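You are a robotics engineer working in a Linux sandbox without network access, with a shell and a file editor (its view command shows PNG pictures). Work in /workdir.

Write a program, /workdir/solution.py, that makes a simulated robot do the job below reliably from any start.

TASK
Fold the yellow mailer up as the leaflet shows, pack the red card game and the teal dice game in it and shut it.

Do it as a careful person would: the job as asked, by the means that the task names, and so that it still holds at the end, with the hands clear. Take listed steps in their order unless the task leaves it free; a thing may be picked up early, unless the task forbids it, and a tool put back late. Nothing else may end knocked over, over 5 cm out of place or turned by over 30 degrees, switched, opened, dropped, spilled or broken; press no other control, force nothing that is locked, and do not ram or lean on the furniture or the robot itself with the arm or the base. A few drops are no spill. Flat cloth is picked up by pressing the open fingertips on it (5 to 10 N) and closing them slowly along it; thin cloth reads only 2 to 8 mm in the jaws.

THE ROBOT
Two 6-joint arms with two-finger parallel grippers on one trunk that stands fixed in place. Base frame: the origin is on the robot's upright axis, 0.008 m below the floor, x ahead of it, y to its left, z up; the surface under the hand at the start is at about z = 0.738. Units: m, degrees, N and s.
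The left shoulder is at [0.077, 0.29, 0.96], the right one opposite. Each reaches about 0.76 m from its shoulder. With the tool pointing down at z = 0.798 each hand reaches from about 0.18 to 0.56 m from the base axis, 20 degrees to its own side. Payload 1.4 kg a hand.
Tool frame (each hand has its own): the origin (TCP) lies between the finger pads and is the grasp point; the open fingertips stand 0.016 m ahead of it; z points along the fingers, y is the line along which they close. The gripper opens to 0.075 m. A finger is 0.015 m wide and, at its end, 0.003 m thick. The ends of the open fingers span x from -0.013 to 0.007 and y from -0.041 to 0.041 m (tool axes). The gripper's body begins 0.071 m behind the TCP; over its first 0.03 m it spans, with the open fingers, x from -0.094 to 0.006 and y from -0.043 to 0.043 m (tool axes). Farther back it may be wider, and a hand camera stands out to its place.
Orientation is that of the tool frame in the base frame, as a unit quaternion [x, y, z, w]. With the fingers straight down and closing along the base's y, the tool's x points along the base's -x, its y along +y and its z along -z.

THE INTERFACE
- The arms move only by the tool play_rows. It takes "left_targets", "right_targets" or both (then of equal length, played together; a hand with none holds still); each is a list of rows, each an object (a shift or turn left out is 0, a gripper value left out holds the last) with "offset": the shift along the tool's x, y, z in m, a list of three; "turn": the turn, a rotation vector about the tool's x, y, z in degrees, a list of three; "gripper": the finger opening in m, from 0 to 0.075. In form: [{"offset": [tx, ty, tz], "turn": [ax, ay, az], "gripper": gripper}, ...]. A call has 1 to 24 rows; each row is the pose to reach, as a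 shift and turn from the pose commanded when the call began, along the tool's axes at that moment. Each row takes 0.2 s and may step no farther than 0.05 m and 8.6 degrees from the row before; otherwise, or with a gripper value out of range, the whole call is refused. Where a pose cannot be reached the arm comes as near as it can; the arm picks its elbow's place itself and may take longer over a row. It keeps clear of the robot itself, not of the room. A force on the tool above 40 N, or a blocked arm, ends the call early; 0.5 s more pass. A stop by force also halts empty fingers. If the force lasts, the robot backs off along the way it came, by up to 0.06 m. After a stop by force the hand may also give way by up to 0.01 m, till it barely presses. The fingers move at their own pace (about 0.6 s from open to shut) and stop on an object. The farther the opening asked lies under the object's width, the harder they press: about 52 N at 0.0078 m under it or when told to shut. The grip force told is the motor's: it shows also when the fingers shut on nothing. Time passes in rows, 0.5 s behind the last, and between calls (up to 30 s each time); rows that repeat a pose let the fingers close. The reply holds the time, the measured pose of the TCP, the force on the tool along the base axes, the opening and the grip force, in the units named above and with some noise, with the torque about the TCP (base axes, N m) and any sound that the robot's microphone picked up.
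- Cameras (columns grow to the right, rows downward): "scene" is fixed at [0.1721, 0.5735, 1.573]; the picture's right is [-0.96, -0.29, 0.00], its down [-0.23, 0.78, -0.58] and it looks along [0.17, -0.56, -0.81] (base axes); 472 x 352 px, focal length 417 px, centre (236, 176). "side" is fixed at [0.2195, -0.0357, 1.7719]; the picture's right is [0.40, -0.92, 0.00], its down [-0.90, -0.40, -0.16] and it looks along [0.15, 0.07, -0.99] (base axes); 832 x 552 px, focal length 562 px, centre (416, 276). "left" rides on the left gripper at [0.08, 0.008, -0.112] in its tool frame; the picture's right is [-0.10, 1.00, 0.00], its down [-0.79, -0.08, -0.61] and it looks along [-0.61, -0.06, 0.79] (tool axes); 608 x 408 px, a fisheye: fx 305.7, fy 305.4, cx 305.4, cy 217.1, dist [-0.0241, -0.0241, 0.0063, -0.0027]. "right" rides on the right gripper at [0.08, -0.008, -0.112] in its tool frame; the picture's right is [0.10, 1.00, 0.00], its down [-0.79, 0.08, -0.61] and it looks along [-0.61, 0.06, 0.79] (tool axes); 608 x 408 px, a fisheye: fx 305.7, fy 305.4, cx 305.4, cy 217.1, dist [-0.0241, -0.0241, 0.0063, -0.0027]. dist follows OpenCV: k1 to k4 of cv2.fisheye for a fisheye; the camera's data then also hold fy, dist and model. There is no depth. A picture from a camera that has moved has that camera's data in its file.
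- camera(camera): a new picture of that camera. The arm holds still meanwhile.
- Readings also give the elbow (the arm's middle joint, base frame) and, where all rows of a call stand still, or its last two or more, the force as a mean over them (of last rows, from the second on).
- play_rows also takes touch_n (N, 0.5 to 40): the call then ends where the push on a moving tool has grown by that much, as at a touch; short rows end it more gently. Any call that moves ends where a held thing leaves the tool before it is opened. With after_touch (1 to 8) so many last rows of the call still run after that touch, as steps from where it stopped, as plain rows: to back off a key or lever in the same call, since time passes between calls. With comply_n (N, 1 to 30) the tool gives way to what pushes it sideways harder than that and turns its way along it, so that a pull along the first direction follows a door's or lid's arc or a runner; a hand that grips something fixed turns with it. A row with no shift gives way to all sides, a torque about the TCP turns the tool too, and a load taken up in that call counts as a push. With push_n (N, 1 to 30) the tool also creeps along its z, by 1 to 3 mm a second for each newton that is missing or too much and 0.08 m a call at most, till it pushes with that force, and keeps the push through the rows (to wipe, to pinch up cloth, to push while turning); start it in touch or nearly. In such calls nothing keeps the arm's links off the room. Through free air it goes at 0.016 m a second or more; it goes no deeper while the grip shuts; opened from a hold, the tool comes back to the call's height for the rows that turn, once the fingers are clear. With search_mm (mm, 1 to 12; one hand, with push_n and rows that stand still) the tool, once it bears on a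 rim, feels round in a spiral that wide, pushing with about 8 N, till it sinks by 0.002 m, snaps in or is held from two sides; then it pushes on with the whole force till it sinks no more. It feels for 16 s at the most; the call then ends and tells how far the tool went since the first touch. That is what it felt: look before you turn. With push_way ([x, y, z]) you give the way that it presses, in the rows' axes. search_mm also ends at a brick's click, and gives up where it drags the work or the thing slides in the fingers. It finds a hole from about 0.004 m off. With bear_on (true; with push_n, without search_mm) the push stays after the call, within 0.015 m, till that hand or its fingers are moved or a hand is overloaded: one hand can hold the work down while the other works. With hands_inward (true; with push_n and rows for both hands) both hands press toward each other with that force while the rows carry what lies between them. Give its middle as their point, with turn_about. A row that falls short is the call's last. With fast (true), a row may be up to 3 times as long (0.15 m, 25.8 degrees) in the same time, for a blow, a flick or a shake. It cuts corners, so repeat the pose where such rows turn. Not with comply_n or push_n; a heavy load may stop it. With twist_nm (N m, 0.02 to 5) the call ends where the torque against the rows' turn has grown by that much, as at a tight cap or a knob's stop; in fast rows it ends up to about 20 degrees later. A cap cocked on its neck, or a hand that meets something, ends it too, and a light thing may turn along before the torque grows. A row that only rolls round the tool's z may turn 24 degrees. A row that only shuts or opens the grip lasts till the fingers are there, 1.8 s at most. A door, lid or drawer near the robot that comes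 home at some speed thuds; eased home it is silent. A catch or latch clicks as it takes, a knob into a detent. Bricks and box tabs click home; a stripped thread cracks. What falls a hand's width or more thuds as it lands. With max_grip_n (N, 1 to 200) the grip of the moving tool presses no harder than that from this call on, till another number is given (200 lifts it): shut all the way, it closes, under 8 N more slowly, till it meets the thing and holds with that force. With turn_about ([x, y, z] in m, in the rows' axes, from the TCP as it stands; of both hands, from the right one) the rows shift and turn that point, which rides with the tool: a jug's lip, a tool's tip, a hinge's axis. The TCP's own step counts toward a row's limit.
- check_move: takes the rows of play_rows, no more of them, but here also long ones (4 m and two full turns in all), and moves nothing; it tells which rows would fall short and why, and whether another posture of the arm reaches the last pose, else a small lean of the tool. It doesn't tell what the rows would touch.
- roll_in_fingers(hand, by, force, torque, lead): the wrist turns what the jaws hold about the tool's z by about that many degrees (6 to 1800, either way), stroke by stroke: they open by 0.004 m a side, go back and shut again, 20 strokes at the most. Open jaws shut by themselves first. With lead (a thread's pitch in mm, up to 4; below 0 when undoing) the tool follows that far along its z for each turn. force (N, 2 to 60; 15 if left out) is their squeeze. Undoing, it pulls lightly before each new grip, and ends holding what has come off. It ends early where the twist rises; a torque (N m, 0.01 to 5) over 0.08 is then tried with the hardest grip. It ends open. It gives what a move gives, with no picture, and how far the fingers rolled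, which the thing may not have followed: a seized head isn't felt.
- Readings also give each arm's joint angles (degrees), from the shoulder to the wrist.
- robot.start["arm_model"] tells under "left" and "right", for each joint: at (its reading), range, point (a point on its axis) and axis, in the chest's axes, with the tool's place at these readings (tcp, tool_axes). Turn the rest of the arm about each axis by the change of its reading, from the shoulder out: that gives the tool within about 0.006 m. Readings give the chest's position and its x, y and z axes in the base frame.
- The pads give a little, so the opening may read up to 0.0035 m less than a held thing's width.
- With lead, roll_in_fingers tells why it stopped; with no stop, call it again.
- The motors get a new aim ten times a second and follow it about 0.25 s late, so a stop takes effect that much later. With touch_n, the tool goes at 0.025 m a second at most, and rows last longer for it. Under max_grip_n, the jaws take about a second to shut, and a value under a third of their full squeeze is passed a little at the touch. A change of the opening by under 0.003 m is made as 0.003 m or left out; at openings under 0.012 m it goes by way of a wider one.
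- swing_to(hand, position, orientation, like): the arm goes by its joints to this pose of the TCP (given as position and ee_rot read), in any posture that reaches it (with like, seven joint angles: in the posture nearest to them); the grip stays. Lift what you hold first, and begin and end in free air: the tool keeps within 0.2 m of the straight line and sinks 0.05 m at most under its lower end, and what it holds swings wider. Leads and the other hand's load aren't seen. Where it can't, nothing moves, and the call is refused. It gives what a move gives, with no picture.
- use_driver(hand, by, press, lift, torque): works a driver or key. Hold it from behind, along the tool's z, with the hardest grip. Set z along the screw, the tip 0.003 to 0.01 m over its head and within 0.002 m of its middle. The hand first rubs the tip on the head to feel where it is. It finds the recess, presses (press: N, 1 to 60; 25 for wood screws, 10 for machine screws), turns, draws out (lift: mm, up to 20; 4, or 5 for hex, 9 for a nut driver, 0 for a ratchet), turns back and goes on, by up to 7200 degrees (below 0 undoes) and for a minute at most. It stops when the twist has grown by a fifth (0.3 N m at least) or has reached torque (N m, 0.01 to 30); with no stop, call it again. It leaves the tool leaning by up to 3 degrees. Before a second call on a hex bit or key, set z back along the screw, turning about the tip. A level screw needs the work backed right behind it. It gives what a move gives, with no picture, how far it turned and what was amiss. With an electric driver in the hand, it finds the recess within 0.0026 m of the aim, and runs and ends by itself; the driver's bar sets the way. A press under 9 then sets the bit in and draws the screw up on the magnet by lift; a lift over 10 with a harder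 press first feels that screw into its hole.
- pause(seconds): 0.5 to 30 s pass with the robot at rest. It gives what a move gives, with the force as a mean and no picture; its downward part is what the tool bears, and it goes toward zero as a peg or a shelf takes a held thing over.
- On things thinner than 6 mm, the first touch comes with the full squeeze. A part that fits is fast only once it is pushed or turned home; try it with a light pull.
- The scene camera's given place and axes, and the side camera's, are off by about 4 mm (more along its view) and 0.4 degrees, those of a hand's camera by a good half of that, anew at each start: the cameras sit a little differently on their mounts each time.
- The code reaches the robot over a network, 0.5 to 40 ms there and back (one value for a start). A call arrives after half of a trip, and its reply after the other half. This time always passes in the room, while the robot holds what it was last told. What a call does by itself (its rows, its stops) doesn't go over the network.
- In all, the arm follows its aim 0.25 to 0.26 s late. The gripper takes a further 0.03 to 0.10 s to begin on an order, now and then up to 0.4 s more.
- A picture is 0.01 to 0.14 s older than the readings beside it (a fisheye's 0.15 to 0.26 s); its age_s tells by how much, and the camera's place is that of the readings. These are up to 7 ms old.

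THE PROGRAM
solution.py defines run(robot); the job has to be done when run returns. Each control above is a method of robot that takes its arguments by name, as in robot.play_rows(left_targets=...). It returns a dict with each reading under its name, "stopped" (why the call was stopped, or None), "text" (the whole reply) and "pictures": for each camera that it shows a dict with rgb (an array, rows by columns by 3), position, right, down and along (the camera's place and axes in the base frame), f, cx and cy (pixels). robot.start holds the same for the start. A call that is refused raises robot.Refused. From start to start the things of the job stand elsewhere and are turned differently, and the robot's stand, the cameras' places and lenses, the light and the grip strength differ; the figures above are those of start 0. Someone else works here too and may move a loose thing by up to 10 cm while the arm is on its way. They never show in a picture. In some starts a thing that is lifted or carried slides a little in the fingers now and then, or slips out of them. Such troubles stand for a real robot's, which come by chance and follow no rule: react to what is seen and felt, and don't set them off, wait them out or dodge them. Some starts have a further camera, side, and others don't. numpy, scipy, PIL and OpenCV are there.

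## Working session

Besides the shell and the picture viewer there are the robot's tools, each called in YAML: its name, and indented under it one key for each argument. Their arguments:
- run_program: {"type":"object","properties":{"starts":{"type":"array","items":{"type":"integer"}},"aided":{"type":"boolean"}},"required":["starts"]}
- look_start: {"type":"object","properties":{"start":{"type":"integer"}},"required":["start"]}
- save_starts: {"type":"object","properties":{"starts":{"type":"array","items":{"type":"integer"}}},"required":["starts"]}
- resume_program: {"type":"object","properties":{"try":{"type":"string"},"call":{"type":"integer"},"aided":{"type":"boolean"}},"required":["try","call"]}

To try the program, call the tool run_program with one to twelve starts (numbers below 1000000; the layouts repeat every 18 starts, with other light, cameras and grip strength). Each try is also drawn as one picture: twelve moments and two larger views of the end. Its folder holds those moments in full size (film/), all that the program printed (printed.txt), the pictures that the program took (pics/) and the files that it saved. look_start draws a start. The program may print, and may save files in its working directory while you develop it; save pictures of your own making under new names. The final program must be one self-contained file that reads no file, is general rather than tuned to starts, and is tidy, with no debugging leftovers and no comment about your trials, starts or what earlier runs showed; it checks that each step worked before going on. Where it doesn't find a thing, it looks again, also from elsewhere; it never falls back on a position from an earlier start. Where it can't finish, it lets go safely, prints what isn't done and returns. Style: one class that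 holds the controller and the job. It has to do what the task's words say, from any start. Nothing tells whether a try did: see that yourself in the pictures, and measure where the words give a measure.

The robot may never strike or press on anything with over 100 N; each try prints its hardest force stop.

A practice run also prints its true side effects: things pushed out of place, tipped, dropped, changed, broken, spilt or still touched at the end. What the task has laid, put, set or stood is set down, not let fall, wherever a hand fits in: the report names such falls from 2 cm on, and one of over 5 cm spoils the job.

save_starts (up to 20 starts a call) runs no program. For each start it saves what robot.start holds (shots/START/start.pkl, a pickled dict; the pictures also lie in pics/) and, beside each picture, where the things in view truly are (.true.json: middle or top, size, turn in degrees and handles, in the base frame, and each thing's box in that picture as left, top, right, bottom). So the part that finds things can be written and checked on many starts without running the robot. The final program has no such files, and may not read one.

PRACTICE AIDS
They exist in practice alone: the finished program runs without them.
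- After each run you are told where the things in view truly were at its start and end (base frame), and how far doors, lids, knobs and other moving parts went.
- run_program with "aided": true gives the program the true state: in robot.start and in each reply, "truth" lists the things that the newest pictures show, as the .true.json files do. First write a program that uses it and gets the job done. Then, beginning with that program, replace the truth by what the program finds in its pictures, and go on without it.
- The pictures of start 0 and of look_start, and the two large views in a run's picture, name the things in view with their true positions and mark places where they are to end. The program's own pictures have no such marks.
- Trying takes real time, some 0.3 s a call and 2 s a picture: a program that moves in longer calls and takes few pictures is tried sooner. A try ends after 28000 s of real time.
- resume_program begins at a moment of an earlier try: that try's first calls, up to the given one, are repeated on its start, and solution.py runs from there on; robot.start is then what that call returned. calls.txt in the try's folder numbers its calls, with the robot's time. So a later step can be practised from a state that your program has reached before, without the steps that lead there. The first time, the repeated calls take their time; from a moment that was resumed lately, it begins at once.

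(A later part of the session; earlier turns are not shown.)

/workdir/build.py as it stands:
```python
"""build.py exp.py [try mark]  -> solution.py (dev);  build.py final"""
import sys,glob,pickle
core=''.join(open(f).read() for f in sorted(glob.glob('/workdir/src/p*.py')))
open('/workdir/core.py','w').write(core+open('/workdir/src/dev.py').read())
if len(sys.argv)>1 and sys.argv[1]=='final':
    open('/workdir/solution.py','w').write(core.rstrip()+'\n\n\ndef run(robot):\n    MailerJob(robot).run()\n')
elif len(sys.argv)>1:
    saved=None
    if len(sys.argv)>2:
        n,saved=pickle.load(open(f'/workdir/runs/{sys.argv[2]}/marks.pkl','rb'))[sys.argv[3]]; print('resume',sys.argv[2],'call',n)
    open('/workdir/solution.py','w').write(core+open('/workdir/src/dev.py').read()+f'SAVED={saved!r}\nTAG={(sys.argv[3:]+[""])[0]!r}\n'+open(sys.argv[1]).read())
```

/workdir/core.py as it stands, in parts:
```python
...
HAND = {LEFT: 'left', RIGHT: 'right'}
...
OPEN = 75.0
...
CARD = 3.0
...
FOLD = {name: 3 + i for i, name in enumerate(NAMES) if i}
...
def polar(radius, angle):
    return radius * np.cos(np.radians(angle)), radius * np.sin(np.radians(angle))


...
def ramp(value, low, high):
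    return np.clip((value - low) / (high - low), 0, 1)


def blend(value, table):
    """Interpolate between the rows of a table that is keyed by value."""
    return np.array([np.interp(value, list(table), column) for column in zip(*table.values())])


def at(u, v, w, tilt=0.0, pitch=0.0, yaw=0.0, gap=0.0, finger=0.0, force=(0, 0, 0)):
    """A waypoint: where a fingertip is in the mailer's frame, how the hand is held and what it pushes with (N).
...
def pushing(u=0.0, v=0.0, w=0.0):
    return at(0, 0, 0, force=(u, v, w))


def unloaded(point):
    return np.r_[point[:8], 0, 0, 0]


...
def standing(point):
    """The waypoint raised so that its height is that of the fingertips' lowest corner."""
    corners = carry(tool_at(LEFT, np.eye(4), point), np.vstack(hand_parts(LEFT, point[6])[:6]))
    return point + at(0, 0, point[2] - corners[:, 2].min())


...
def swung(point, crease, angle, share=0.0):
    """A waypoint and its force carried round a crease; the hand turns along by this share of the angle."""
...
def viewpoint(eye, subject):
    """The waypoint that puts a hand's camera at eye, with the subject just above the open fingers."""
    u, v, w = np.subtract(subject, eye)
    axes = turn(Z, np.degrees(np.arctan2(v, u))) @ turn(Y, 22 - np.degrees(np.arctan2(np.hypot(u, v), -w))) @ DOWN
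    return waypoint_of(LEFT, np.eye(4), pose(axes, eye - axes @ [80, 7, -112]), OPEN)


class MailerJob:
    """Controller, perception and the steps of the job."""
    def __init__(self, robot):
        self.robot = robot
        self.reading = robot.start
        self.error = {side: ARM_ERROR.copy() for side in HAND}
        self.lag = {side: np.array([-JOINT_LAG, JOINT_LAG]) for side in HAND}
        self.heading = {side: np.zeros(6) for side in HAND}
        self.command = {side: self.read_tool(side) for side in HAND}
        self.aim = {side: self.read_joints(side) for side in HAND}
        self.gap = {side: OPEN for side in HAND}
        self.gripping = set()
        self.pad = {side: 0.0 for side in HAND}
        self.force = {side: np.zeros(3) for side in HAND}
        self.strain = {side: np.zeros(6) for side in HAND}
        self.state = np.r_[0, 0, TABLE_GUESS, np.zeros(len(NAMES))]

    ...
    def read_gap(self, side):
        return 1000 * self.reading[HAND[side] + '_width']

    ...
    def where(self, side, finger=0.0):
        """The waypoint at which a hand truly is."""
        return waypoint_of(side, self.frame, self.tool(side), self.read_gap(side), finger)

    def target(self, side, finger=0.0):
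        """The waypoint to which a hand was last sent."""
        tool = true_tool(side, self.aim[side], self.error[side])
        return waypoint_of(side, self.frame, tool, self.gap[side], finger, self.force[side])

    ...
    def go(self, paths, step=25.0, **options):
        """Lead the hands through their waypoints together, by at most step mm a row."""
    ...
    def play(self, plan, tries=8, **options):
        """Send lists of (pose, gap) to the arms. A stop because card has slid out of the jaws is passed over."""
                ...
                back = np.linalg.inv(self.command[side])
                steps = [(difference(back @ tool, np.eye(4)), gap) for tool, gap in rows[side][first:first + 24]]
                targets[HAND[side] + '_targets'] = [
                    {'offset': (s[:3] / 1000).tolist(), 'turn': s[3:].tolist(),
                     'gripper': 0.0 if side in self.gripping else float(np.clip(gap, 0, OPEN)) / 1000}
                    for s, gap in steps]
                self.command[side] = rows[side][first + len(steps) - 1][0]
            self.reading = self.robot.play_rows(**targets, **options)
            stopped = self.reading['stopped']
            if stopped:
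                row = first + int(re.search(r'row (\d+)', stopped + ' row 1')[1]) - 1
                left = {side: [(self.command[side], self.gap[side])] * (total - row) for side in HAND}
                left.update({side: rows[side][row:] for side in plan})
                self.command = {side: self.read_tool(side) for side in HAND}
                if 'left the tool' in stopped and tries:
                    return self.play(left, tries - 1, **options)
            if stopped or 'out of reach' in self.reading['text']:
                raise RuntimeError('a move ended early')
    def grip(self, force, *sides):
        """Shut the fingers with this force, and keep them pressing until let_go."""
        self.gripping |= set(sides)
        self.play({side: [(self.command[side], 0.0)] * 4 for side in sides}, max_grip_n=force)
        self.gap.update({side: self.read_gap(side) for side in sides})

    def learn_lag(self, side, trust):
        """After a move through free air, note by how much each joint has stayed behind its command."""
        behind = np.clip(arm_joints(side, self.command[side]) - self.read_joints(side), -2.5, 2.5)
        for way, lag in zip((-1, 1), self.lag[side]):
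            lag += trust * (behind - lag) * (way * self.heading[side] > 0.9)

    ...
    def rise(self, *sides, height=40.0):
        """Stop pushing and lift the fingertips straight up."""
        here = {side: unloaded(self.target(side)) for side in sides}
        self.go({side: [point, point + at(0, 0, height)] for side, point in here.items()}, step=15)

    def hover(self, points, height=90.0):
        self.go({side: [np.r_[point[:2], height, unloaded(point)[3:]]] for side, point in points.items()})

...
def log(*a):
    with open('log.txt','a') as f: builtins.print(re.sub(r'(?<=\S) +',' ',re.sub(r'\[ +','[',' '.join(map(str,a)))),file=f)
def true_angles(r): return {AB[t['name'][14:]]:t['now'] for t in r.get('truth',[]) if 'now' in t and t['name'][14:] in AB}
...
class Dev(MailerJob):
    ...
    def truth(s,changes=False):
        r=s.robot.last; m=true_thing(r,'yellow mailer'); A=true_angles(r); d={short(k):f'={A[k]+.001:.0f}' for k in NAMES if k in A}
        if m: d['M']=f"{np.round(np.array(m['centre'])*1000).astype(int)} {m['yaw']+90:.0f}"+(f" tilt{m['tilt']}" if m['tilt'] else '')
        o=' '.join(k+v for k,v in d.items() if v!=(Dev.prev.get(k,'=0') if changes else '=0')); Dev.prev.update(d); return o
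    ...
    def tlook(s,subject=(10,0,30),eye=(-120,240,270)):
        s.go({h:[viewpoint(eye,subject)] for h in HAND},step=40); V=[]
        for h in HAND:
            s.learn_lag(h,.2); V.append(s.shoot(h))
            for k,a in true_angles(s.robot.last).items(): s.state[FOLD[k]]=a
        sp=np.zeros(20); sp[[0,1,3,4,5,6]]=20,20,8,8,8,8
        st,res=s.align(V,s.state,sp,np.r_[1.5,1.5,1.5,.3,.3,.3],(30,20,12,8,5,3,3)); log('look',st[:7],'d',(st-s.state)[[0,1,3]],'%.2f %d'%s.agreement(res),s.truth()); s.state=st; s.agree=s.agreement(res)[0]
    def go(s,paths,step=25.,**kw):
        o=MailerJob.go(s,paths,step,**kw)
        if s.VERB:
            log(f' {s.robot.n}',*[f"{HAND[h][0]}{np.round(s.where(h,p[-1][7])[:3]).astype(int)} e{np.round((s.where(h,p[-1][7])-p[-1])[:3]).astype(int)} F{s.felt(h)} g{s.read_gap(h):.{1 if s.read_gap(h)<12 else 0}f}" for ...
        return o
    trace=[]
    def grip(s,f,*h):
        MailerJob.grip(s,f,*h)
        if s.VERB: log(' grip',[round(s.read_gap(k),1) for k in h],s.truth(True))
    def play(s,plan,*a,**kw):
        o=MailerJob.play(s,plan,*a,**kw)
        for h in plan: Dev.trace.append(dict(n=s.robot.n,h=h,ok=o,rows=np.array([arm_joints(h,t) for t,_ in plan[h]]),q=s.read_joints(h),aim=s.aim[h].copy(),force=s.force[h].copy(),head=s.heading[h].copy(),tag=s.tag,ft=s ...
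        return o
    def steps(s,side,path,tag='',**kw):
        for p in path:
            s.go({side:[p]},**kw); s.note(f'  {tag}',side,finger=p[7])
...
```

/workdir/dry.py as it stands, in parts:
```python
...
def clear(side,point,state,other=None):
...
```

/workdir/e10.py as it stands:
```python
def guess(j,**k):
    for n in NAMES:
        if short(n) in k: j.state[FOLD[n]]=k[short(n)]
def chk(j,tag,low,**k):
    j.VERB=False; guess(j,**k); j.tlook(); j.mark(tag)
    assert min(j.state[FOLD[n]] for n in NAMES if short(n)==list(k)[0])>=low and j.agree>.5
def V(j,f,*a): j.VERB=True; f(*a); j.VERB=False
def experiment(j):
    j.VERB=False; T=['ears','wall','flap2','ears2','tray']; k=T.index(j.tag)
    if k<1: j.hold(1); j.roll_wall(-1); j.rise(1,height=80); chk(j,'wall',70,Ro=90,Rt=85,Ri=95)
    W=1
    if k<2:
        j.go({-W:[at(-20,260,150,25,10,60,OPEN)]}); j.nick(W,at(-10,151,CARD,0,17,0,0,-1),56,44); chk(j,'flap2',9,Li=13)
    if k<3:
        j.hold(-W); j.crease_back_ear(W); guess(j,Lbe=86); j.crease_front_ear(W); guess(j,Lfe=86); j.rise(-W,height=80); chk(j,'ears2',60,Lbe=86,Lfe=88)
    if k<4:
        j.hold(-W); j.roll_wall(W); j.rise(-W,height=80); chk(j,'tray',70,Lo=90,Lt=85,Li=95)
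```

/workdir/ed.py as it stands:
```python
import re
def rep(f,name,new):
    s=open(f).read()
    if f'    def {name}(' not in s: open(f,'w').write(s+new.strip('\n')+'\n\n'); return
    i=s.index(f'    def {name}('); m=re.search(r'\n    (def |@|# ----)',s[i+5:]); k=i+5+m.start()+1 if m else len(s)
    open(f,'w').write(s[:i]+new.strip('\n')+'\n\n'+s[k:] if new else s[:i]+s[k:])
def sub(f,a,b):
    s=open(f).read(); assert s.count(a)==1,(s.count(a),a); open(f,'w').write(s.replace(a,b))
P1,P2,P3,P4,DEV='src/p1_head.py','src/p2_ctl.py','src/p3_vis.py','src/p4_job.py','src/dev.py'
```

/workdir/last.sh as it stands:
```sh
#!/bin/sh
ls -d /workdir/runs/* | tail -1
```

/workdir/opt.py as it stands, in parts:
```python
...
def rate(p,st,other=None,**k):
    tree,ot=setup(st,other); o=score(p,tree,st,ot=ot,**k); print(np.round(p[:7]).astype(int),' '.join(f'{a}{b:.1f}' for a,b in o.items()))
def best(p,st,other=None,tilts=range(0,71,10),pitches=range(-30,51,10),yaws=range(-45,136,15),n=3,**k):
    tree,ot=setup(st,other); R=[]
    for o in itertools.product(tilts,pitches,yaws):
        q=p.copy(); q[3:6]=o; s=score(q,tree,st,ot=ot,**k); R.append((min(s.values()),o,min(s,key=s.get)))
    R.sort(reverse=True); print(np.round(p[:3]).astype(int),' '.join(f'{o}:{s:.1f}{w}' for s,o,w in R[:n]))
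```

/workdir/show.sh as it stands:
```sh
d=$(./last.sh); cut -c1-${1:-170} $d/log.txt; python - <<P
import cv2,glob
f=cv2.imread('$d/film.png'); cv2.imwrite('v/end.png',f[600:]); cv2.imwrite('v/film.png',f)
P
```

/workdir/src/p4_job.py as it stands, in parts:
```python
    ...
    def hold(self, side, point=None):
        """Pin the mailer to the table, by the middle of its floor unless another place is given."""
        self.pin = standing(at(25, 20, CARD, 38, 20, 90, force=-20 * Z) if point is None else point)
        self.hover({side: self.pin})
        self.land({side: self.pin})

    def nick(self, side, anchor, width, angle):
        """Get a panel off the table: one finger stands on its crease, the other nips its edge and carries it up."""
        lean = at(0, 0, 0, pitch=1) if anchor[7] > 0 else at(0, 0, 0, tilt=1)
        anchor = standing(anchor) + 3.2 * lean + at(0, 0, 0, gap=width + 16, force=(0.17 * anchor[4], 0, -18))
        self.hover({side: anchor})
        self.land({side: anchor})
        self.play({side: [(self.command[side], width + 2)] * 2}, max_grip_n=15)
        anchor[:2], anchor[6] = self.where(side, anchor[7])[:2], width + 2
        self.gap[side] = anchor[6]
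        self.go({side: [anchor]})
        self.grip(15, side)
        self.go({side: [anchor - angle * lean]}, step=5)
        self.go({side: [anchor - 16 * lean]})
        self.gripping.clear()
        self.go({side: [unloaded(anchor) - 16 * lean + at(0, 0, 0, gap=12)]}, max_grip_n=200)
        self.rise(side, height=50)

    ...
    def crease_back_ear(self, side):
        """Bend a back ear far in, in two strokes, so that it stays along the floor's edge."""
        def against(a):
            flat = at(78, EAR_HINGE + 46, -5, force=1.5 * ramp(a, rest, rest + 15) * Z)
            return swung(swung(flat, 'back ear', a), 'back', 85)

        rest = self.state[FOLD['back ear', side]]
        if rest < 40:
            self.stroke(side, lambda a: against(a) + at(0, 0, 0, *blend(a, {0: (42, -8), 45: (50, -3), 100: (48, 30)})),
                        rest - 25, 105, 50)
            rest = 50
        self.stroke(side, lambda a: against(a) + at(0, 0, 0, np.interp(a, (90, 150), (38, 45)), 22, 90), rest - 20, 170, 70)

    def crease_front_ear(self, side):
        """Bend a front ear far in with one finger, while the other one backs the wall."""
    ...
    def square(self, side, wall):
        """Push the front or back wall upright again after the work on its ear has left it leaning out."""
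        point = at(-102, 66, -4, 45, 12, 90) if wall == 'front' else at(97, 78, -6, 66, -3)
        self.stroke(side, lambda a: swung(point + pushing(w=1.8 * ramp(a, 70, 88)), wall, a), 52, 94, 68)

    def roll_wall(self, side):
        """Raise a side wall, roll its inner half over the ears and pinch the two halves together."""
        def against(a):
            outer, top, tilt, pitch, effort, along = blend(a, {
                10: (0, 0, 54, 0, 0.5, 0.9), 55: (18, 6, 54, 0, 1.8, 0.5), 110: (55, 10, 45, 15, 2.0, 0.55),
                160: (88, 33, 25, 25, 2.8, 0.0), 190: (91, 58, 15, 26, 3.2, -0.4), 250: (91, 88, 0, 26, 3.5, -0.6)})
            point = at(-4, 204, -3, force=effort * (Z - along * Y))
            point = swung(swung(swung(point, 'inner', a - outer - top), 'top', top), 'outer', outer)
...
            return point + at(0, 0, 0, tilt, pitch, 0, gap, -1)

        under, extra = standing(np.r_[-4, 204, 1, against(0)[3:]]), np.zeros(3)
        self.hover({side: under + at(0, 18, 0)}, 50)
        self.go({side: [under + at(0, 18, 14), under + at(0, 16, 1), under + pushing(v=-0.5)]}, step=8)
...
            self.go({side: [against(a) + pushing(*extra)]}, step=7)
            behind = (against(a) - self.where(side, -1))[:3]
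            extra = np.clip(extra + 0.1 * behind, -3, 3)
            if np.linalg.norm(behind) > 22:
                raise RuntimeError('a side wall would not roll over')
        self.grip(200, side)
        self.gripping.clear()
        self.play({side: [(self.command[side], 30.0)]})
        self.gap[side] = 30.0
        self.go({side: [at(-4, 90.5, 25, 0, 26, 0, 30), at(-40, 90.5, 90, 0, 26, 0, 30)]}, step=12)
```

```bash
cd /workdir && cat > t.py <<'E'
from opt import *
pl=((400,-60),(400,60),(425,-60),(425,60))
for a in (-60,-35,-10,15):
    p=swung(swung(at(78,136,-7),'back ear',a),'back',85); st=mk(400,0,0,front=89,back=86,lid=-26,be=max(a,-37),fe=-19,i=15)
    best(p,st,tilts=range(20,66,8),pitches=range(-16,31,8),yaws=range(-45,91,15),places=pl,n=5)
    q=p.copy(); q[3:6]=42,-8,0; rate(q,st,places=pl); q[3:6]=50,0,0; rate(q,st,places=pl)
E
python t.py
```

```text
[109 106  12] (28, 8, -30):0.4card (60, 0, 15):0.3low (36, 0, -30):0.3card (28, 8, -45):0.2card (28, 16, -45):0.2card
[109 106  12  42  -8   0   0] card0.8 low1.7 joint-1.8 arm3.6
[109 106  12  50   0   0   0] card-0.0 low1.6 joint2.2 arm4.7
[ 98 123  13] (44, 16, 15):0.3card (52, 16, 0):0.3card (44, 16, 30):0.2card (44, 16, 0):0.1card (36, 24, -15):0.1card
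[ 98 123  13  42  -8   0   0] card-0.2 low1.8 joint-0.8 arm4.5
[ 98 123  13  50   0   0   0] card-0.0 low1.7 joint2.5 arm5.5
[ 82 134  14] (52, 24, 15):0.3card (44, -8, 0):0.2card (36, -8, 0):0.2card (36, 24, 15):0.1card (36, -8, 15):0.1card
[ 82 134  14  42  -8   0   0] card0.3 low1.6 joint0.8 arm4.9
[ 82 134  14  50   0   0   0] card-0.2 low0.7 joint2.7 arm6.0
[ 62 137  16] (44, -8, 0):1.3card (44, -8, 15):1.1card (36, -8, 0):1.0card (52, -8, 30):0.7low (36, 0, -15):0.7card
[ 62 137  16  42  -8   0   0] card1.2 low1.7 joint1.6 arm4.9
[ 62 137  16  50   0   0   0] card0.8 low0.6 joint3.1 arm5.8
```

```bash
cd /workdir && python - <<'E'
from ed import *
sub(P4,"{0: (42, -8), 45:","{-50: (46, 1), 0: (44, -5), 45:")
sub(P4,"at(-40, 90.5, 90, 0, 26, 0, 30)]","at(-30, 90.5, 80, 0, 26, 0, 30), at(-40, 150, 110, 15, 20, 0, 30)]")
sub(DEV,"s.go({h:[viewpoint(eye,subject)] for h in HAND},step=40); V=[]","s.go({h:[np.maximum(unloaded(s.target(h)),at(-999,110,110,-99,-99,-999)),viewpoint(eye,subject)] for h in HAND},step=40); V=[]")
E
python build.py e10.py 049_start3 ears
```

```text
resume 049_start3 call 246
```

resume_program:
  try: "049_start3"
  call: 246
  aided: true

```text
start 3: the program ran to its end; ended at 402 s after 27 calls; force stops 0; side effects: none; picture: runs/050_start3/film.png
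truly, at the start (base frame, m): yellow mailer middle [0.369, -0.066, 0.733], turned -104.0 degrees; red card game middle [0.392, 0.307, 0.743], turned 127.0 degrees; yellow mailer inside top [0.372, -0.067, 0.735], turned -104.0 degrees; teal dice game middle [0.482, -0.372, 0.744], turned -94.0 degrees; yellow mailer left front ear middle [0.307, 0.071, 0.733], turned to -0.0 degrees (shut 90.0, open 0.0); yellow mailer right outer wall middle [0.339, -0.186, 0.733], turned to 0.0 degrees (shut 90.0, open 0.0); yellow mailer right wall top middle [0.332, -0.218, 0.733], turned to 0.0 degrees (shut 90.0, open 0.0); yellow mailer left outer wall middle [0.398, 0.053, 0.733], turned to 0.0 degrees (shut 90.0, open 0.0); yellow mailer right back ear middle [0.43, -0.203, 0.733], turned to 0.0 degrees (shut 90.0, open 0.0); yellow mailer left wall top middle [0.405, 0.085, 0.733], turned to 0.0 degrees (shut 90.0, open 0.0); yellow mailer right inner wall middle [0.324, -0.249, 0.733], turned to 0.0 degrees (shut 90.0, open 0.0); yellow mailer left inner wall middle [0.413, 0.117, 0.733], turned to 0.0 degrees (shut 90.0, open 0.0); yellow mailer right front ear middle [0.251, -0.159, 0.733], turned to -0.0 degrees (shut 90.0, open 0.0); yellow mailer front wall middle [0.278, -0.044, 0.733], turned to 0.0 degrees (shut 90.0, open 0.0); yellow mailer back wall middle [0.46, -0.088, 0.733], turned to -0.0 degrees (shut 90.0, open 0.0); yellow mailer left back ear middle [0.486, 0.027, 0.733], turned to 0.0 degrees (shut 90.0, open 0.0)
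truly, at the end (base frame, m): yellow mailer middle [0.397, -0.035, 0.733], turned -100.0 degrees; red card game middle [0.392, 0.307, 0.743], turned 127.0 degrees; yellow mailer inside top [0.4, -0.035, 0.735], turned -100.0 degrees; teal dice game middle [0.482, -0.372, 0.744], turned -94.0 degrees; yellow mailer right inner wall middle [0.377, -0.14, 0.801], turned to 70.8 degrees (shut 90.0, open 0.0); yellow mailer right wall top middle [0.373, -0.164, 0.783], turned to 26.3 degrees (shut 90.0, open 0.0); yellow mailer left front ear middle [0.345, 0.094, 0.761], turned to -18.6 degrees (shut 90.0, open 0.0); yellow mailer right front ear middle [0.345, -0.117, 0.762], turned to 88.2 degrees (shut 90.0, open 0.0); yellow mailer right lid wing middle [0.47, -0.153, 0.851], turned to 11.6 degrees (shut 90.0, open 0.0); yellow mailer left lid wing middle [0.511, 0.05, 0.849], turned to 0.1 degrees (shut 90.0, open 0.0); yellow mailer right outer wall middle [0.376, -0.145, 0.756], turned to 51.2 degrees (shut 90.0, open 0.0); yellow mailer right back ear middle [0.416, -0.132, 0.763], turned to 86.2 degrees (shut 90.0, open 0.0); yellow mailer left outer wall middle [0.419, 0.086, 0.733], turned to 0.0 degrees (shut 90.0, open 0.0); yellow mailer left wall top middle [0.425, 0.119, 0.733], turned to -0.2 degrees (shut 90.0, open 0.0); yellow mailer front wall middle [0.333, -0.023, 0.763], turned to 89.0 degrees (shut 90.0, open 0.0); yellow mailer left inner wall middle [0.431, 0.15, 0.733], turned to 0.2 degrees (shut 90.0, open 0.0)
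truly, parts that move: yellow mailer left front ear turns from 90 (shut) to 0 (open) degrees: -0 at the start, -18.7 to -0 on the way, -18.6 at the end; yellow mailer right outer wall turns from 90 (shut) to 0 (open) degrees: 0 at the start, 0 to 90.5 on the way, 51.2 at the end; yellow mailer right wall top turns from 90 (shut) to 0 (open) degrees: 0 at the start, 0 to 56.3 on the way, 26.3 at the end; yellow mailer left outer wall turns from 90 (shut) to 0 (open) degrees: 0 at the start, 0 to 0 on the way, 0 at the end; yellow mailer right back ear turns from 90 (shut) to 0 (open) degrees: 0 at the start, -37.5 to 167 on the way, 86.2 at the end; yellow mailer left wall top turns from 90 (shut) to 0 (open) degrees: 0 at the start, -0.2 to 0 on the way, -0.2 at the end; yellow mailer right inner wall turns from 90 (shut) to 0 (open) degrees: 0 at the start, 0 to 135.8 on the way, 70.8 at the end; yellow mailer left inner wall turns from 90 (shut) to 0 (open) degrees: 0 at the start, 0 to 0.2 on the way, 0.2 at the end
```

```bash
cd /workdir && ./show.sh 190 | sed 's/ e\[[^]]*\]//; s/ g0.0//'
```

```text
look [396.8 -36.1 732.4 -10.6 90.5 86.7 -24.8] d [1.1 -1.6 0.1] 0.89 366 front=89 Lt=-0 Lfe=-19 Ro=51 Rt=26 Ri=71 Rfe=88 Rbe=86 Rw=12 M[397 -35 733] -10
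== MARK wall 273
EXC AssertionError() ['experiment:980', 'chk:976']
END t 401.5 calls 273 front=89 Lt=-0 Lfe=-19 Ro=51 Rt=26 Ri=71 Rfe=88 Rbe=86 Rw=12 M[397 -35 733] -10
```

```bash
cd /workdir && python - <<'E'
from ed import *
rep(P4,'roll_wall','''
    def roll_wall(self, side):
        """Raise a side wall, roll its inner half over the ears and pinch the halves together till the tabs click.

        Past upright the finger also pulls the inner half along, or the wall's narrow top would stay unfolded.
        """
        def against(a, more=0.0):
            outer, top, place, tilt, pitch, push, pull = blend(a, {
                10: (0, 10, 204, 54, 0, 0.5, -0.5), 55: (18, 28, 200, 54, 0, 1.5, -0.9),
                110: (62, 38, 197, 45, 15, 1.5, -0.7), 160: (89, 58, 197, 25, 25, 2.8, 0.7),
                190: (90, 82, 199, 15, 26, 3.0, 1.8), 250: (90, 95, 199, 0, 26, 3.2, 1.8)})
            point = at(-4, place, -3, force=(0, pull, push + more))
            point = swung(swung(swung(point, 'inner', a - outer - top), 'top', top), 'outer', outer)
            gap = ramp(a, 115, 140) * (108 - point[1]) / np.cos(np.radians(tilt))
            return point + at(0, 0, 0, tilt, pitch, 0, gap, -1)

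        under, more = standing(np.r_[-4, 204, 1, against(10)[3:]]), 0.0
        self.hover({side: under + at(0, 18, 0)}, 50)
        self.go({side: [under + at(0, 18, 14), under + at(0, 16, 1), under + pushing(v=-0.5)]}, step=8)
        for a in (25, 45, 65, 85, 105, 125, 145, 160, 175, 190, 205, 220, 235, 250):
            self.go({side: [against(a, more)]}, step=7)
            behind = (against(a) - self.where(side, -1))[1:3]
            more = np.clip(more + 0.1 * behind @ polar(1, a + 90), -1, 3)
            if np.linalg.norm(behind) > 22:
                raise RuntimeError('a side wall would not roll over')
        self.grip(200, side)
        self.gripping.clear()
        self.go({side: [at(-4, 88, 25, 0, 26, 0, 30), at(-30, 88, 80, 0, 26, 0, 30), at(-40, 150, 110, 15, 20, 0, 30)]}, step=12)
''')
s=open('e10.py').read()
s=s[:s.index('def experiment')]+'''def experiment(j):
    j.VERB=False; T=['back','flap','ears','wall','ears2','tray']; k=T.index(j.tag)
    if k<1:
        guess(j,Rbe=-36,Lbe=-36)
        for W in HAND: j.go({-W:[at(-20,260,150,25,10,60,OPEN)]}); j.nick(W,at(-10,146.5,CARD,0,17,0,0,-1),68.5,44)
        chk(j,'flap',9,Rt=13,Lt=13)
    for n,W,c in ((2,-1,'R'),(4,1,'L')):
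        if k<n:
            j.hold(-W); j.crease_back_ear(W); guess(j,**{c+'be':86})
            if W<0: j.square(W,'back')
            j.crease_front_ear(W); guess(j,**{c+'fe':86})
            if W<0: j.square(W,'front')
            j.rise(-W,height=80); chk(j,T[n],60,**{c+'be':86})
        if k<n+1:
            j.hold(-W); V(j,j.roll_wall,W); j.rise(-W,height=80); chk(j,T[n+1],70,**{c+'o':90,c+'t':82,c+'i':98})
'''
open('e10.py','w').write(s)
sub(P4,"gap=width + 16,","gap=min(width + 8, OPEN),")
sub(P4,"width + 2)] * 2","width - 4)] * 2")
sub(P4,"anchor[7])[:2], width + 2","anchor[7])[:2], self.read_gap(side)")
E
python build.py e10.py 047_start3 back
```

```text
resume 047_start3 call 173
```

resume_program:
  try: "047_start3"
  call: 173
  aided: true

```text
start 3: the program ran to its end; ended at 280 s after 27 calls; force stops 0; side effects: none; picture: runs/051_start3/film.png
truly, at the start (base frame, m): yellow mailer middle [0.369, -0.066, 0.733], turned -104.0 degrees; red card game middle [0.392, 0.307, 0.743], turned 127.0 degrees; yellow mailer inside top [0.372, -0.067, 0.735], turned -104.0 degrees; teal dice game middle [0.482, -0.372, 0.744], turned -94.0 degrees; yellow mailer left front ear middle [0.307, 0.071, 0.733], turned to -0.0 degrees (shut 90.0, open 0.0); yellow mailer right outer wall middle [0.339, -0.186, 0.733], turned to 0.0 degrees (shut 90.0, open 0.0); yellow mailer right wall top middle [0.332, -0.218, 0.733], turned to 0.0 degrees (shut 90.0, open 0.0); yellow mailer left outer wall middle [0.398, 0.053, 0.733], turned to 0.0 degrees (shut 90.0, open 0.0); yellow mailer right back ear middle [0.43, -0.203, 0.733], turned to 0.0 degrees (shut 90.0, open 0.0); yellow mailer left wall top middle [0.405, 0.085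, 0.733], turned to 0.0 degrees (shut 90.0, open 0.0); yellow mailer right inner wall middle [0.324, -0.249, 0.733], turned to 0.0 degrees (shut 90.0, open 0.0); yellow mailer left inner wall middle [0.413, 0.117, 0.733], turned to 0.0 degrees (shut 90.0, open 0.0); yellow mailer right front ear middle [0.251, -0.159, 0.733], turned to -0.0 degrees (shut 90.0, open 0.0); yellow mailer front wall middle [0.278, -0.044, 0.733], turned to 0.0 degrees (shut 90.0, open 0.0); yellow mailer back wall middle [0.46, -0.088, 0.733], turned to -0.0 degrees (shut 90.0, open 0.0); yellow mailer left back ear middle [0.486, 0.027, 0.733], turned to 0.0 degrees (shut 90.0, open 0.0)
truly, at the end (base frame, m): yellow mailer middle [0.395, -0.033, 0.733], turned -101.0 degrees; red card game middle [0.392, 0.307, 0.743], turned 127.0 degrees; yellow mailer inside top [0.399, -0.033, 0.735], turned -101.0 degrees; teal dice game middle [0.482, -0.372, 0.744], turned -94.0 degrees; yellow mailer left front ear middle [0.344, 0.096, 0.761], turned to -18.7 degrees (shut 90.0, open 0.0); yellow mailer right front ear middle [0.301, -0.134, 0.761], turned to -18.7 degrees (shut 90.0, open 0.0); yellow mailer right lid wing middle [0.473, -0.153, 0.849], turned to 7.4 degrees (shut 90.0, open 0.0); yellow mailer left lid wing middle [0.514, 0.051, 0.847], turned to 0.1 degrees (shut 90.0, open 0.0); yellow mailer left outer wall middle [0.418, 0.088, 0.733], turned to 0.2 degrees (shut 90.0, open 0.0); yellow mailer left inner wall middle [0.43, 0.152, 0.74], turned to 14.0 degrees (shut 90.0, open 0.0); yellow mailer left wall top middle [0.424, 0.121, 0.733], turned to -1.4 degrees (shut 90.0, open 0.0); yellow mailer right outer wall middle [0.372, -0.153, 0.733], turned to 0.1 degrees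 (shut 90.0, open 0.0); yellow mailer front wall middle [0.332, -0.021, 0.763], turned to 88.5 degrees (shut 90.0, open 0.0); yellow mailer right wall top middle [0.366, -0.186, 0.733], turned to -1.0 degrees (shut 90.0, open 0.0); yellow mailer right inner wall middle [0.36, -0.217, 0.74], turned to 13.7 degrees (shut 90.0, open 0.0); yellow mailer lid middle [0.494, -0.051, 0.846], turned to -26.4 degrees (shut 90.0, open 0.0)
truly, parts that move: yellow mailer left front ear turns from 90 (shut) to 0 (open) degrees: -0 at the start, -18.7 to -0 on the way, -18.7 at the end; yellow mailer right outer wall turns from 90 (shut) to 0 (open) degrees: 0 at the start, -0.1 to 0.4 on the way, 0.1 at the end; yellow mailer right wall top turns from 90 (shut) to 0 (open) degrees: 0 at the start, -1 to 0.4 on the way, -1 at the end; yellow mailer left outer wall turns from 90 (shut) to 0 (open) degrees: 0 at the start, -1.3 to 0.4 on the way, 0.2 at the end; yellow mailer right back ear turns from 90 (shut) to 0 (open) degrees: 0 at the start, -74.3 to 0 on the way, -37.5 at the end; yellow mailer left wall top turns from 90 (shut) to 0 (open) degrees: 0 at the start, -1.8 to 0.4 on the way, -1.4 at the end; yellow mailer right inner wall turns from 90 (shut) to 0 (open) degrees: 0 at the start, 0 to 43.7 on the way, 13.7 at the end; yellow mailer left inner wall turns from 90 (shut) to 0 (open) degrees: 0 at the start, 0 to 44 on the way, 14 at the end
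```

```bash
cd /workdir && ./show.sh 190 | sed 's/ e\[[^]]*\]//; s/ g0.0//'
```

```text
look [395.7 -33.7 732.4 -11. 90.7 84.8 -25.3] d [-1. -2.5 0.2] 0.89 408 front=89 lid=-26 Lt=-1 Li=14 Lfe=-19 Rt=-1 Ri=14 Rfe=-19 Rw=7 M[395 -33 733] -11
== MARK flap 200
EXC AssertionError() ['experiment:985', 'chk:978']
END t 280.1 calls 200 front=89 lid=-26 Lt=-1 Li=14 Lfe=-19 Rt=-1 Ri=14 Rfe=-19 Rw=7 M[395 -33 733] -11
```

```bash
cd /workdir && python - <<'E'
from ed import *
s=open(P4).read(); i=s.index("                10: (0, 10, 204"); k=s.index("            point = at(-4, place")
open(P4,'w').write(s[:i]+"""                10: (0, 0, 204, 54, 0, 0.5, -0.5), 55: (20, 6, 200, 54, 0, 1.5, -0.9),
                110: (70, 9, 191, 45, 15, 1.5, -0.7), 150: (90, 18, 187, 28, 25, 3.5, 1),
                190: (90, 54, 187, 15, 26, 4.2, 2.5), 230: (90, 92, 190, 5, 26, 4.2, 2.5),
                250: (90, 96, 200, 0, 26, 3.2, 2)})
"""+s[k:])
s=open('e10.py').read().replace("Rt=13,Lt=13","Ri=13,Li=13").replace("146.5","149").replace("68.5","66"); open('e10.py','w').write(s)
E
python build.py e10.py 051_start3 flap
```

```text
resume 051_start3 call 200
```

resume_program:
  try: "051_start3"
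  call: 200
  aided: true

```text
start 3: the program ran to its end; ended at 527 s after 147 calls; force stops 0; side effects: none; picture: runs/052_start3/film.png
truly, at the start (base frame, m): yellow mailer middle [0.369, -0.066, 0.733], turned -104.0 degrees; red card game middle [0.392, 0.307, 0.743], turned 127.0 degrees; yellow mailer inside top [0.372, -0.067, 0.735], turned -104.0 degrees; teal dice game middle [0.482, -0.372, 0.744], turned -94.0 degrees; yellow mailer left front ear middle [0.307, 0.071, 0.733], turned to -0.0 degrees (shut 90.0, open 0.0); yellow mailer right outer wall middle [0.339, -0.186, 0.733], turned to 0.0 degrees (shut 90.0, open 0.0); yellow mailer right wall top middle [0.332, -0.218, 0.733], turned to 0.0 degrees (shut 90.0, open 0.0); yellow mailer left outer wall middle [0.398, 0.053, 0.733], turned to 0.0 degrees (shut 90.0, open 0.0); yellow mailer right back ear middle [0.43, -0.203, 0.733], turned to 0.0 degrees (shut 90.0, open 0.0); yellow mailer left wall top middle [0.405, 0.085, 0.733], turned to 0.0 degrees (shut 90.0, open 0.0); yellow mailer right inner wall middle [0.324, -0.249, 0.733], turned to 0.0 degrees (shut 90.0, open 0.0); yellow mailer left inner wall middle [0.413, 0.117, 0.733], turned to 0.0 degrees (shut 90.0, open 0.0); yellow mailer right front ear middle [0.251, -0.159, 0.733], turned to -0.0 degrees (shut 90.0, open 0.0); yellow mailer front wall middle [0.278, -0.044, 0.733], turned to 0.0 degrees (shut 90.0, open 0.0); yellow mailer back wall middle [0.46, -0.088, 0.733], turned to -0.0 degrees (shut 90.0, open 0.0); yellow mailer left back ear middle [0.486, 0.027, 0.733], turned to 0.0 degrees (shut 90.0, open 0.0)
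truly, at the end (base frame, m): yellow mailer middle [0.398, -0.033, 0.733], turned -101.0 degrees; red card game middle [0.392, 0.307, 0.743], turned 127.0 degrees; yellow mailer inside top [0.402, -0.034, 0.735], turned -101.0 degrees; teal dice game middle [0.482, -0.372, 0.744], turned -94.0 degrees; yellow mailer left inner wall middle [0.417, 0.068, 0.797], turned to 58.5 degrees (shut 90.0, open 0.0); yellow mailer right wall top middle [0.382, -0.122, 0.793], turned to 80.1 degrees (shut 90.0, open 0.0); yellow mailer left wall top middle [0.422, 0.095, 0.782], turned to 47.3 degrees (shut 90.0, open 0.0); yellow mailer left front ear middle [0.379, 0.064, 0.763], turned to 86.1 degrees (shut 90.0, open 0.0); yellow mailer right front ear middle [0.345, -0.115, 0.763], turned to 89.5 degrees (shut 90.0, open 0.0); yellow mailer right outer wall middle [0.381, -0.125, 0.763], turned to 89.6 degrees (shut 90.0, open 0.0); yellow mailer right inner wall middle [0.382, -0.118, 0.764], turned to 99.1 degrees (shut 90.0, open 0.0); yellow mailer left outer wall middle [0.419, 0.077, 0.756], turned to 50.6 degrees (shut 90.0, open 0.0); yellow mailer right lid wing middle [0.481, -0.154, 0.847], turned to 7.5 degrees (shut 90.0, open 0.0); yellow mailer left lid wing middle [0.521, 0.049, 0.845], turned to 0.1 degrees (shut 90.0, open 0.0); yellow mailer front wall middle [0.334, -0.021, 0.762], turned to 86.9 degrees (shut 90.0, open 0.0); yellow mailer left back ear middle [0.502, 0.062, 0.76], turned to -37.8 degrees (shut 90.0, open 0.0)
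truly, parts that move: yellow mailer left front ear turns from 90 (shut) to 0 (open) degrees: -0 at the start, -18.7 to 166.7 on the way, 86.1 at the end; yellow mailer right outer wall turns from 90 (shut) to 0 (open) degrees: 0 at the start, -0.1 to 90.5 on the way, 89.6 at the end; yellow mailer right wall top turns from 90 (shut) to 0 (open) degrees: 0 at the start, -1 to 98.5 on the way, 80.1 at the end; yellow mailer left outer wall turns from 90 (shut) to 0 (open) degrees: 0 at the start, -0.1 to 90.4 on the way, 50.6 at the end; yellow mailer right back ear turns from 90 (shut) to 0 (open) degrees: 0 at the start, -125.5 to 0 on the way, -66.7 at the end; yellow mailer left wall top turns from 90 (shut) to 0 (open) degrees: 0 at the start, -1.8 to 91.8 on the way, 47.3 at the end; yellow mailer right inner wall turns from 90 (shut) to 0 (open) degrees: 0 at the start, 0 to 107.8 on the way, 99.1 at the end; yellow mailer left inner wall turns from 90 (shut) to 0 (open) degrees: 0 at the start, 0 to 110.9 on the way, 58.5 at the end
```

```bash
cd /workdir && ./show.sh 190 | sed 's/ e\[[^]]*\]//; s/ g0.0//'
```

```text
look [395.3 -34.6 732.4 -11. 90.3 84.6 -25.9] d [-0.4 -0.9 0. ] 0.87 368 front=89 lid=-28 Lt=-1 Li=14 Lfe=-19 Ri=14 Rfe=90 Rw=7 M[396 -33 733] -11
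== MARK ears 249
 254 r[-2 223 49] F[-0.1 -0.4 0.2] back=86 Lbe=-37
 255 r[-7 203 4] F[-0. -0.4 0.2] Rt=1 Ri=17
 256 r[-7 197 25] F[0.1 0.4 0.6] Ro=6 Rt=3 Ri=22
 257 r[-9 188 46] F[0.3 -0. 0.6] Ro=14 Rt=6 Ri=27 Rbe=-65
 258 r[-7 173 64] F[0.6 -1.7 0.4] Ro=22 Rt=10 Ri=35
 259 r[-7 146 83] F[0.3 -1.7 0. ] Ro=41 Ri=36
 260 r[-7 118 90] F[0.1 -1.1 -0.4] Ro=64 Rt=8 Ri=31
 261 r[-8 93 91] F[-0.1 -1. -1.1] g7.2 Ro=82 Rt=7 Ri=29
 262 r[-8 69 89] F[0.7 -1.5 -3. ] g39 Ro=90 Rt=12 Ri=39 Rbe=-71
 263 r[-7 61 80] F[0.6 -0.8 -2.5] g47 back=85 Ro=91 Rt=24 Ri=46 Rbe=-69
 264 r[-7 57 72] F[0.2 -0.4 -2.4] g50 Ro=90 Rt=38 Ri=49
 265 r[-7 56 63] F[-0.1 0.2 -2.6] g50 Rt=53
 266 r[-7 58 50] F[-0.5 1.1 -1.9] g50 Rt=74
 267 r[-7 65 39] F[-0.7 1.4 -1.4] g47 Ro=89 Rt=96 Ri=48
 268 r[-7 66 31] F[-0.1 1.7 -1.8] g44 Rt=99 Ri=53
 269 r[-6 68 20] F[-0.1 2.1 -1.1] g38 Rt=98 Ri=62 Rbe=-66
 grip [8.6] front=88 Ro=90 Rt=72 Ri=108 Rbe=-68 M[396 -34 733] -11
 271 r[-42 150 109] F[0. 0.3 0.1] g30 Rt=79 Ri=101
look [397.9 -35.4 732.4 -10.7 89.7 83.3 -26.5] d [2.6 -0.8 0.3] 0.84 371 front=88 Lt=-1 Li=14 Lfe=-19 Lbe=-37 Ro=90 Rt=79 Ri=101 Rfe=90 Rw=7 M[397 -34 733] -11
== MARK wall 275
look [398.7 -34.9 732.4 -10.9 88.3 83.1 -26.6] d [0.8 0.6 -0.2] 0.77 319 front=88 lid=-28 Lt=-1 Li=14 Lfe=86 Ro=90 Rt=80 Ri=99 Rfe=90 Rw=7 M[398 -34 733] -11
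== MARK ears2 321
 326 l[-3 222 51] F[0.2 -0.2 -0.1] Rbe=-67
 327 l[-6 202 2] F[0.2 -0.3 0.6] Lt=-0 Li=16
 328 l[-7 198 21] F[0.5 -0.1 0.6] Lo=5 Lt=2 Li=22
 329 l[-7 186 44] F[0.3 -0.4 1. ] Lo=12 Lt=6 Li=28 Lbe=-38
 330 l[-6 171 63] F[0.5 -1.6 0.7] Lo=22 Lt=9 Li=35
 331 l[-5 145 82] F[0.3 -1.4 -0.2] Lo=40 Lt=11 Li=38
 332 l[-6 116 89] F[-0.1 -0.9 -0. ] Lo=64 Lt=8 Li=31 Lfe=87
 333 l[-7 91 89] F[0.2 -1.1 -0.5] g7.2 Lo=82 Lt=7 Li=30 Lfe=89
 334 l[-7 69 88] F[0.3 -1.3 -2.3] g40 Lo=90 Lt=14 Li=42 Lfe=90
 335 l[-7 61 81] F[0.4 -1.3 -3. ] g47 Lt=22 Li=50 Lbe=-64
 336 l[-7 57 72] F[0.2 -0.9 -3.1] g50 Lt=38 Li=52
 337 l[-6 56 62] F[-0.1 -0.6 -3.2] g50 Lt=56
 338 l[-8 57 51] F[-0.2 0.4 -2.9] g50 Lo=86 Lt=75 Lfe=89 Lbe=-53
 339 l[-8 60 42] F[-0.2 1.1 -3. ] g47 Lo=87 Lt=76 Li=64 Lbe=-54
 340 l[-8 65 31] F[0. 1.6 -2.6] g44 Lo=88 Lt=87 Li=68 Lbe=-58
 341 l[-8 68 20] F[0.4 2. -2.1] g38 Lo=89 Lt=92 Li=71 Lfe=90 Lbe=-59
 grip [8.3] front=87 Lo=90 Lt=69 Li=111 Lbe=-66
 343 l[-40 150 109] F[-0.2 0. 0.4] g30 Lo=51 Lt=47 Li=59 Lfe=86
look [398.5 -35.5 732.4 -11.3 87.6 82.8 -26.3] d [-0.2 -0.6 -0.4] 0.81 350 front=87 Lo=51 Lt=47 Li=59 Lfe=86 Lbe=-38 Ro=90 Rt=80 Ri=99 Rfe=90 Rw=8 M[398 -33 733] -11
== MARK tray 347
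EXC AssertionError() ['experiment:995', 'chk:979']
END t 526.7 calls 347 front=87 Lo=51 Lt=47 Li=59 Lfe=86 Lbe=-38 Ro=90 Rt=80 Ri=99 Rfe=90 Rw=8 M[398 -33 733] -11
```

```bash
cd /workdir && python - <<'E'
from ed import *
sub(P4,"""        self.grip(200, side)
        self.gripping.clear()
        self.go({side: [at(-4, 88, 25, 0, 26, 0, 30), at(""","""        self.clicks, pinch = 0, at(*self.where(side)[:3], 0, 26) * [1, 0, *[1] * 9] + at(0, 90, 0)
        for gap, down in ((7, 6), (3, 12), (0, 15)):
            self.go({side: [pinch + at(0, 0, 0, gap=self.gap[side], force=-down * Z)]})
            self.jaws(gap, side)
            if self.clicks:
                break
        self.go({side: [pinch + at(0, 0, 0, gap=gap)]})
        self.jaws(30, side)
        self.go({side: [at(""")
sub(P4,"""            return swung(swung(flat, 'back ear', a), 'back', 85)""","""            return swung(swung(flat, 'back ear', a), 'back', 85) + at(13 * ramp(rest - a, 5, 25) * (rest < 0), 0, 0)""")
sub(P2,"            stopped = self.reading['stopped']\n","            self.clicks += str(self.reading.get('heard')).count('click')\n            stopped = self.reading['stopped']\n")
sub(P2,"        self.gripping = set()\n","        self.gripping = set()\n        self.clicks = 0\n")
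sub(P2,"    def learn_lag(",'''    def jaws(self, gap, *sides):
        """Move only the fingers."""
        self.gripping -= set(sides)
        self.gap.update(dict.fromkeys(sides, gap))
        self.play({side: [(self.command[side], gap)] * 3 for side in sides}, max_grip_n=200)

    def learn_lag(''')
sub(DEV,"    trace=[]\n","    trace=[]\n    def jaws(s,f,*h):\n        MailerJob.jaws(s,f,*h)\n        if s.VERB: log(' jaws',f,[round(s.read_gap(k),1) for k in h],s.truth(True))\n")
s=open('e10.py').read().replace("j.crease_back_ear(W);","log('rest',j.state[FOLD['back ear',W]]); j.crease_back_ear(W); a=true_angles(j.robot.last).get(('back ear',W),99); log('ear',a); assert a>70;"); open('e10.py','w').write(s)
E
python build.py e10.py 051_start3 flap
```

```text
resume 051_start3 call 200
```

resume_program:
  try: "051_start3"
  call: 200
  aided: true

```text
start 3: the program ran to its end; ended at 475 s after 120 calls; force stops 0; side effects: mailer is still touched; picture: runs/053_start3/film.png
truly, at the start (base frame, m): yellow mailer middle [0.369, -0.066, 0.733], turned -104.0 degrees; red card game middle [0.392, 0.307, 0.743], turned 127.0 degrees; yellow mailer inside top [0.372, -0.067, 0.735], turned -104.0 degrees; teal dice game middle [0.482, -0.372, 0.744], turned -94.0 degrees; yellow mailer left front ear middle [0.307, 0.071, 0.733], turned to -0.0 degrees (shut 90.0, open 0.0); yellow mailer right outer wall middle [0.339, -0.186, 0.733], turned to 0.0 degrees (shut 90.0, open 0.0); yellow mailer right wall top middle [0.332, -0.218, 0.733], turned to 0.0 degrees (shut 90.0, open 0.0); yellow mailer left outer wall middle [0.398, 0.053, 0.733], turned to 0.0 degrees (shut 90.0, open 0.0); yellow mailer right back ear middle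 [0.43, -0.203, 0.733], turned to 0.0 degrees (shut 90.0, open 0.0); yellow mailer left wall top middle [0.405, 0.085, 0.733], turned to 0.0 degrees (shut 90.0, open 0.0); yellow mailer right inner wall middle [0.324, -0.249, 0.733], turned to 0.0 degrees (shut 90.0, open 0.0); yellow mailer left inner wall middle [0.413, 0.117, 0.733], turned to 0.0 degrees (shut 90.0, open 0.0); yellow mailer right front ear middle [0.251, -0.159, 0.733], turned to -0.0 degrees (shut 90.0, open 0.0); yellow mailer front wall middle [0.278, -0.044, 0.733], turned to 0.0 degrees (shut 90.0, open 0.0); yellow mailer back wall middle [0.46, -0.088, 0.733], turned to -0.0 degrees (shut 90.0, open 0.0); yellow mailer left back ear middle [0.486, 0.027, 0.733], turned to 0.0 degrees (shut 90.0, open 0.0)
truly, at the end (base frame, m): yellow mailer middle [0.397, -0.034, 0.733], turned -101.0 degrees; red card game middle [0.392, 0.307, 0.743], turned 127.0 degrees; yellow mailer inside top [0.401, -0.035, 0.735], turned -101.0 degrees; teal dice game middle [0.482, -0.372, 0.744], turned -94.0 degrees; yellow mailer back wall middle [0.461, -0.046, 0.763], turned to 86.8 degrees (shut 90.0, open 0.0); yellow mailer right inner wall middle [0.381, -0.118, 0.766], turned to 108.3 degrees (shut 90.0, open 0.0); yellow mailer right back ear middle [0.417, -0.129, 0.763], turned to 89.6 degrees (shut 90.0, open 0.0); yellow mailer right outer wall middle [0.38, -0.126, 0.763], turned to 89.8 degrees (shut 90.0, open 0.0); yellow mailer right wall top middle [0.38, -0.122, 0.794], turned to 69.5 degrees (shut 90.0, open 0.0); yellow mailer left inner wall middle [0.431, 0.15, 0.74], turned to 14.1 degrees (shut 90.0, open 0.0); yellow mailer left wall top middle [0.426, 0.119, 0.733], turned to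 -0.1 degrees (shut 90.0, open 0.0); yellow mailer front wall middle [0.333, -0.022, 0.763], turned to 88.6 degrees (shut 90.0, open 0.0); yellow mailer left outer wall middle [0.419, 0.087, 0.733], turned to 0.0 degrees (shut 90.0, open 0.0); yellow mailer left back ear middle [0.499, 0.061, 0.761], turned to -37.8 degrees (shut 90.0, open 0.0); yellow mailer left lid wing middle [0.514, 0.05, 0.848], turned to 0.1 degrees (shut 90.0, open 0.0); yellow mailer left front ear middle [0.346, 0.095, 0.761], turned to -18.6 degrees (shut 90.0, open 0.0)
truly, parts that move: yellow mailer left front ear turns from 90 (shut) to 0 (open) degrees: -0 at the start, -18.7 to -0 on the way, -18.6 at the end; yellow mailer right outer wall turns from 90 (shut) to 0 (open) degrees: 0 at the start, 0 to 90.4 on the way, 89.8 at the end; yellow mailer right wall top turns from 90 (shut) to 0 (open) degrees: 0 at the start, -1 to 98 on the way, 69.5 at the end; yellow mailer left outer wall turns from 90 (shut) to 0 (open) degrees: 0 at the start, 0 to 0.4 on the way, 0 at the end; yellow mailer right back ear turns from 90 (shut) to 0 (open) degrees: 0 at the start, -37.5 to 166.1 on the way, 89.6 at the end; yellow mailer left wall top turns from 90 (shut) to 0 (open) degrees: 0 at the start, -1.4 to 0 on the way, -0.1 at the end; yellow mailer right inner wall turns from 90 (shut) to 0 (open) degrees: 0 at the start, 0 to 110.6 on the way, 108.3 at the end; yellow mailer left inner wall turns from 90 (shut) to 0 (open) degrees: 0 at the start, 0 to 14.1 on the way, 14.1 at the end
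```

```bash
cd /workdir && ./show.sh 190 | sed 's/ e\[[^]]*\]//' | grep -v g0.0
```

```text
rest -36.0
ear 85.9
look [396.9 -34.4 732.4 -11.1 90. 86.4 -25.8] d [1.1 -0.7 -0. ] 0.91 390 front=89 Lt=-1 Li=14 Lfe=-19 Ri=14 Rfe=87 Rbe=86 Rw=7 M[396 -33 733] -11
== MARK ears 258
 270 r[-9 93 90] F[0.1 -0.5 -0.6] g7.2 Ro=83 Rt=7 Ri=29 Rfe=89 Rbe=89
 271 r[-8 69 88] F[0.6 -0.7 -2.4] g40 Ro=90 Rt=13 Ri=40 Rfe=90 Rbe=90
 272 r[-8 61 80] F[0.3 -0.6 -1.5] g47 Rt=25 Ri=47
 273 r[-7 57 71] F[0.1 -0.1 -1.7] g50 Rt=39 Ri=49
 274 r[-7 56 63] F[-0.1 -0.1 -2.5] g50 Rt=53
 275 r[-7 58 51] F[-0.1 0.6 -2.3] g50 Rt=73
 276 r[-7 64 39] F[-0.5 1.1 -1.5] g47 Ro=88 Rt=94 Ri=48 Rfe=89 Rbe=89
 277 r[-8 65 31] F[0.1 1.7 -1.9] g44 Ro=89 Rt=98 Ri=53 Rfe=90 Rbe=90
 278 r[-7 69 21] F[0.2 2.1 -1.6] g38 Ri=63
 279 r[-10 84 14] F[-0.7 2. -1.1] g38 Ri=62
 jaws 7 [8.6] Ro=90 Rt=70 Ri=111
 281 r[-10 87 14] F[-0.9 1.7 -7.2] g8.6 
 jaws 3 [8.6] 
 283 r[-10 88 14] F[-1. 1.7 -10. ] g8.6 Ri=110
 jaws 0 [8.6] 
 285 r[-10 89 14] F[-0.7 1.5 4.7] g8.6 
 jaws 30 [29.5] Rt=69 Ri=109
 287 r[-41 150 110] F[-0.2 0.1 0.3] g30 
look [397.6 -34.1 732.4 -10.8 89.2 85.6 -26. ] d [0.7 0.3 0.2] 0.88 365 front=89 Lt=-1 Li=14 Lfe=-19 Ro=90 Rt=70 Ri=109 Rfe=90 Rbe=90 Rw=7 M[397 -34 733] -11
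== MARK wall 291
rest -36.0
ear -37.8
EXC AssertionError() ['experiment:1006']
END t 475.2 calls 320 front=89 back=87 Lt=-0 Li=14 Lbe=-38 Ro=90 Rt=70 Ri=108 Rfe=90 Rbe=90 M[397 -34 733] -11
```

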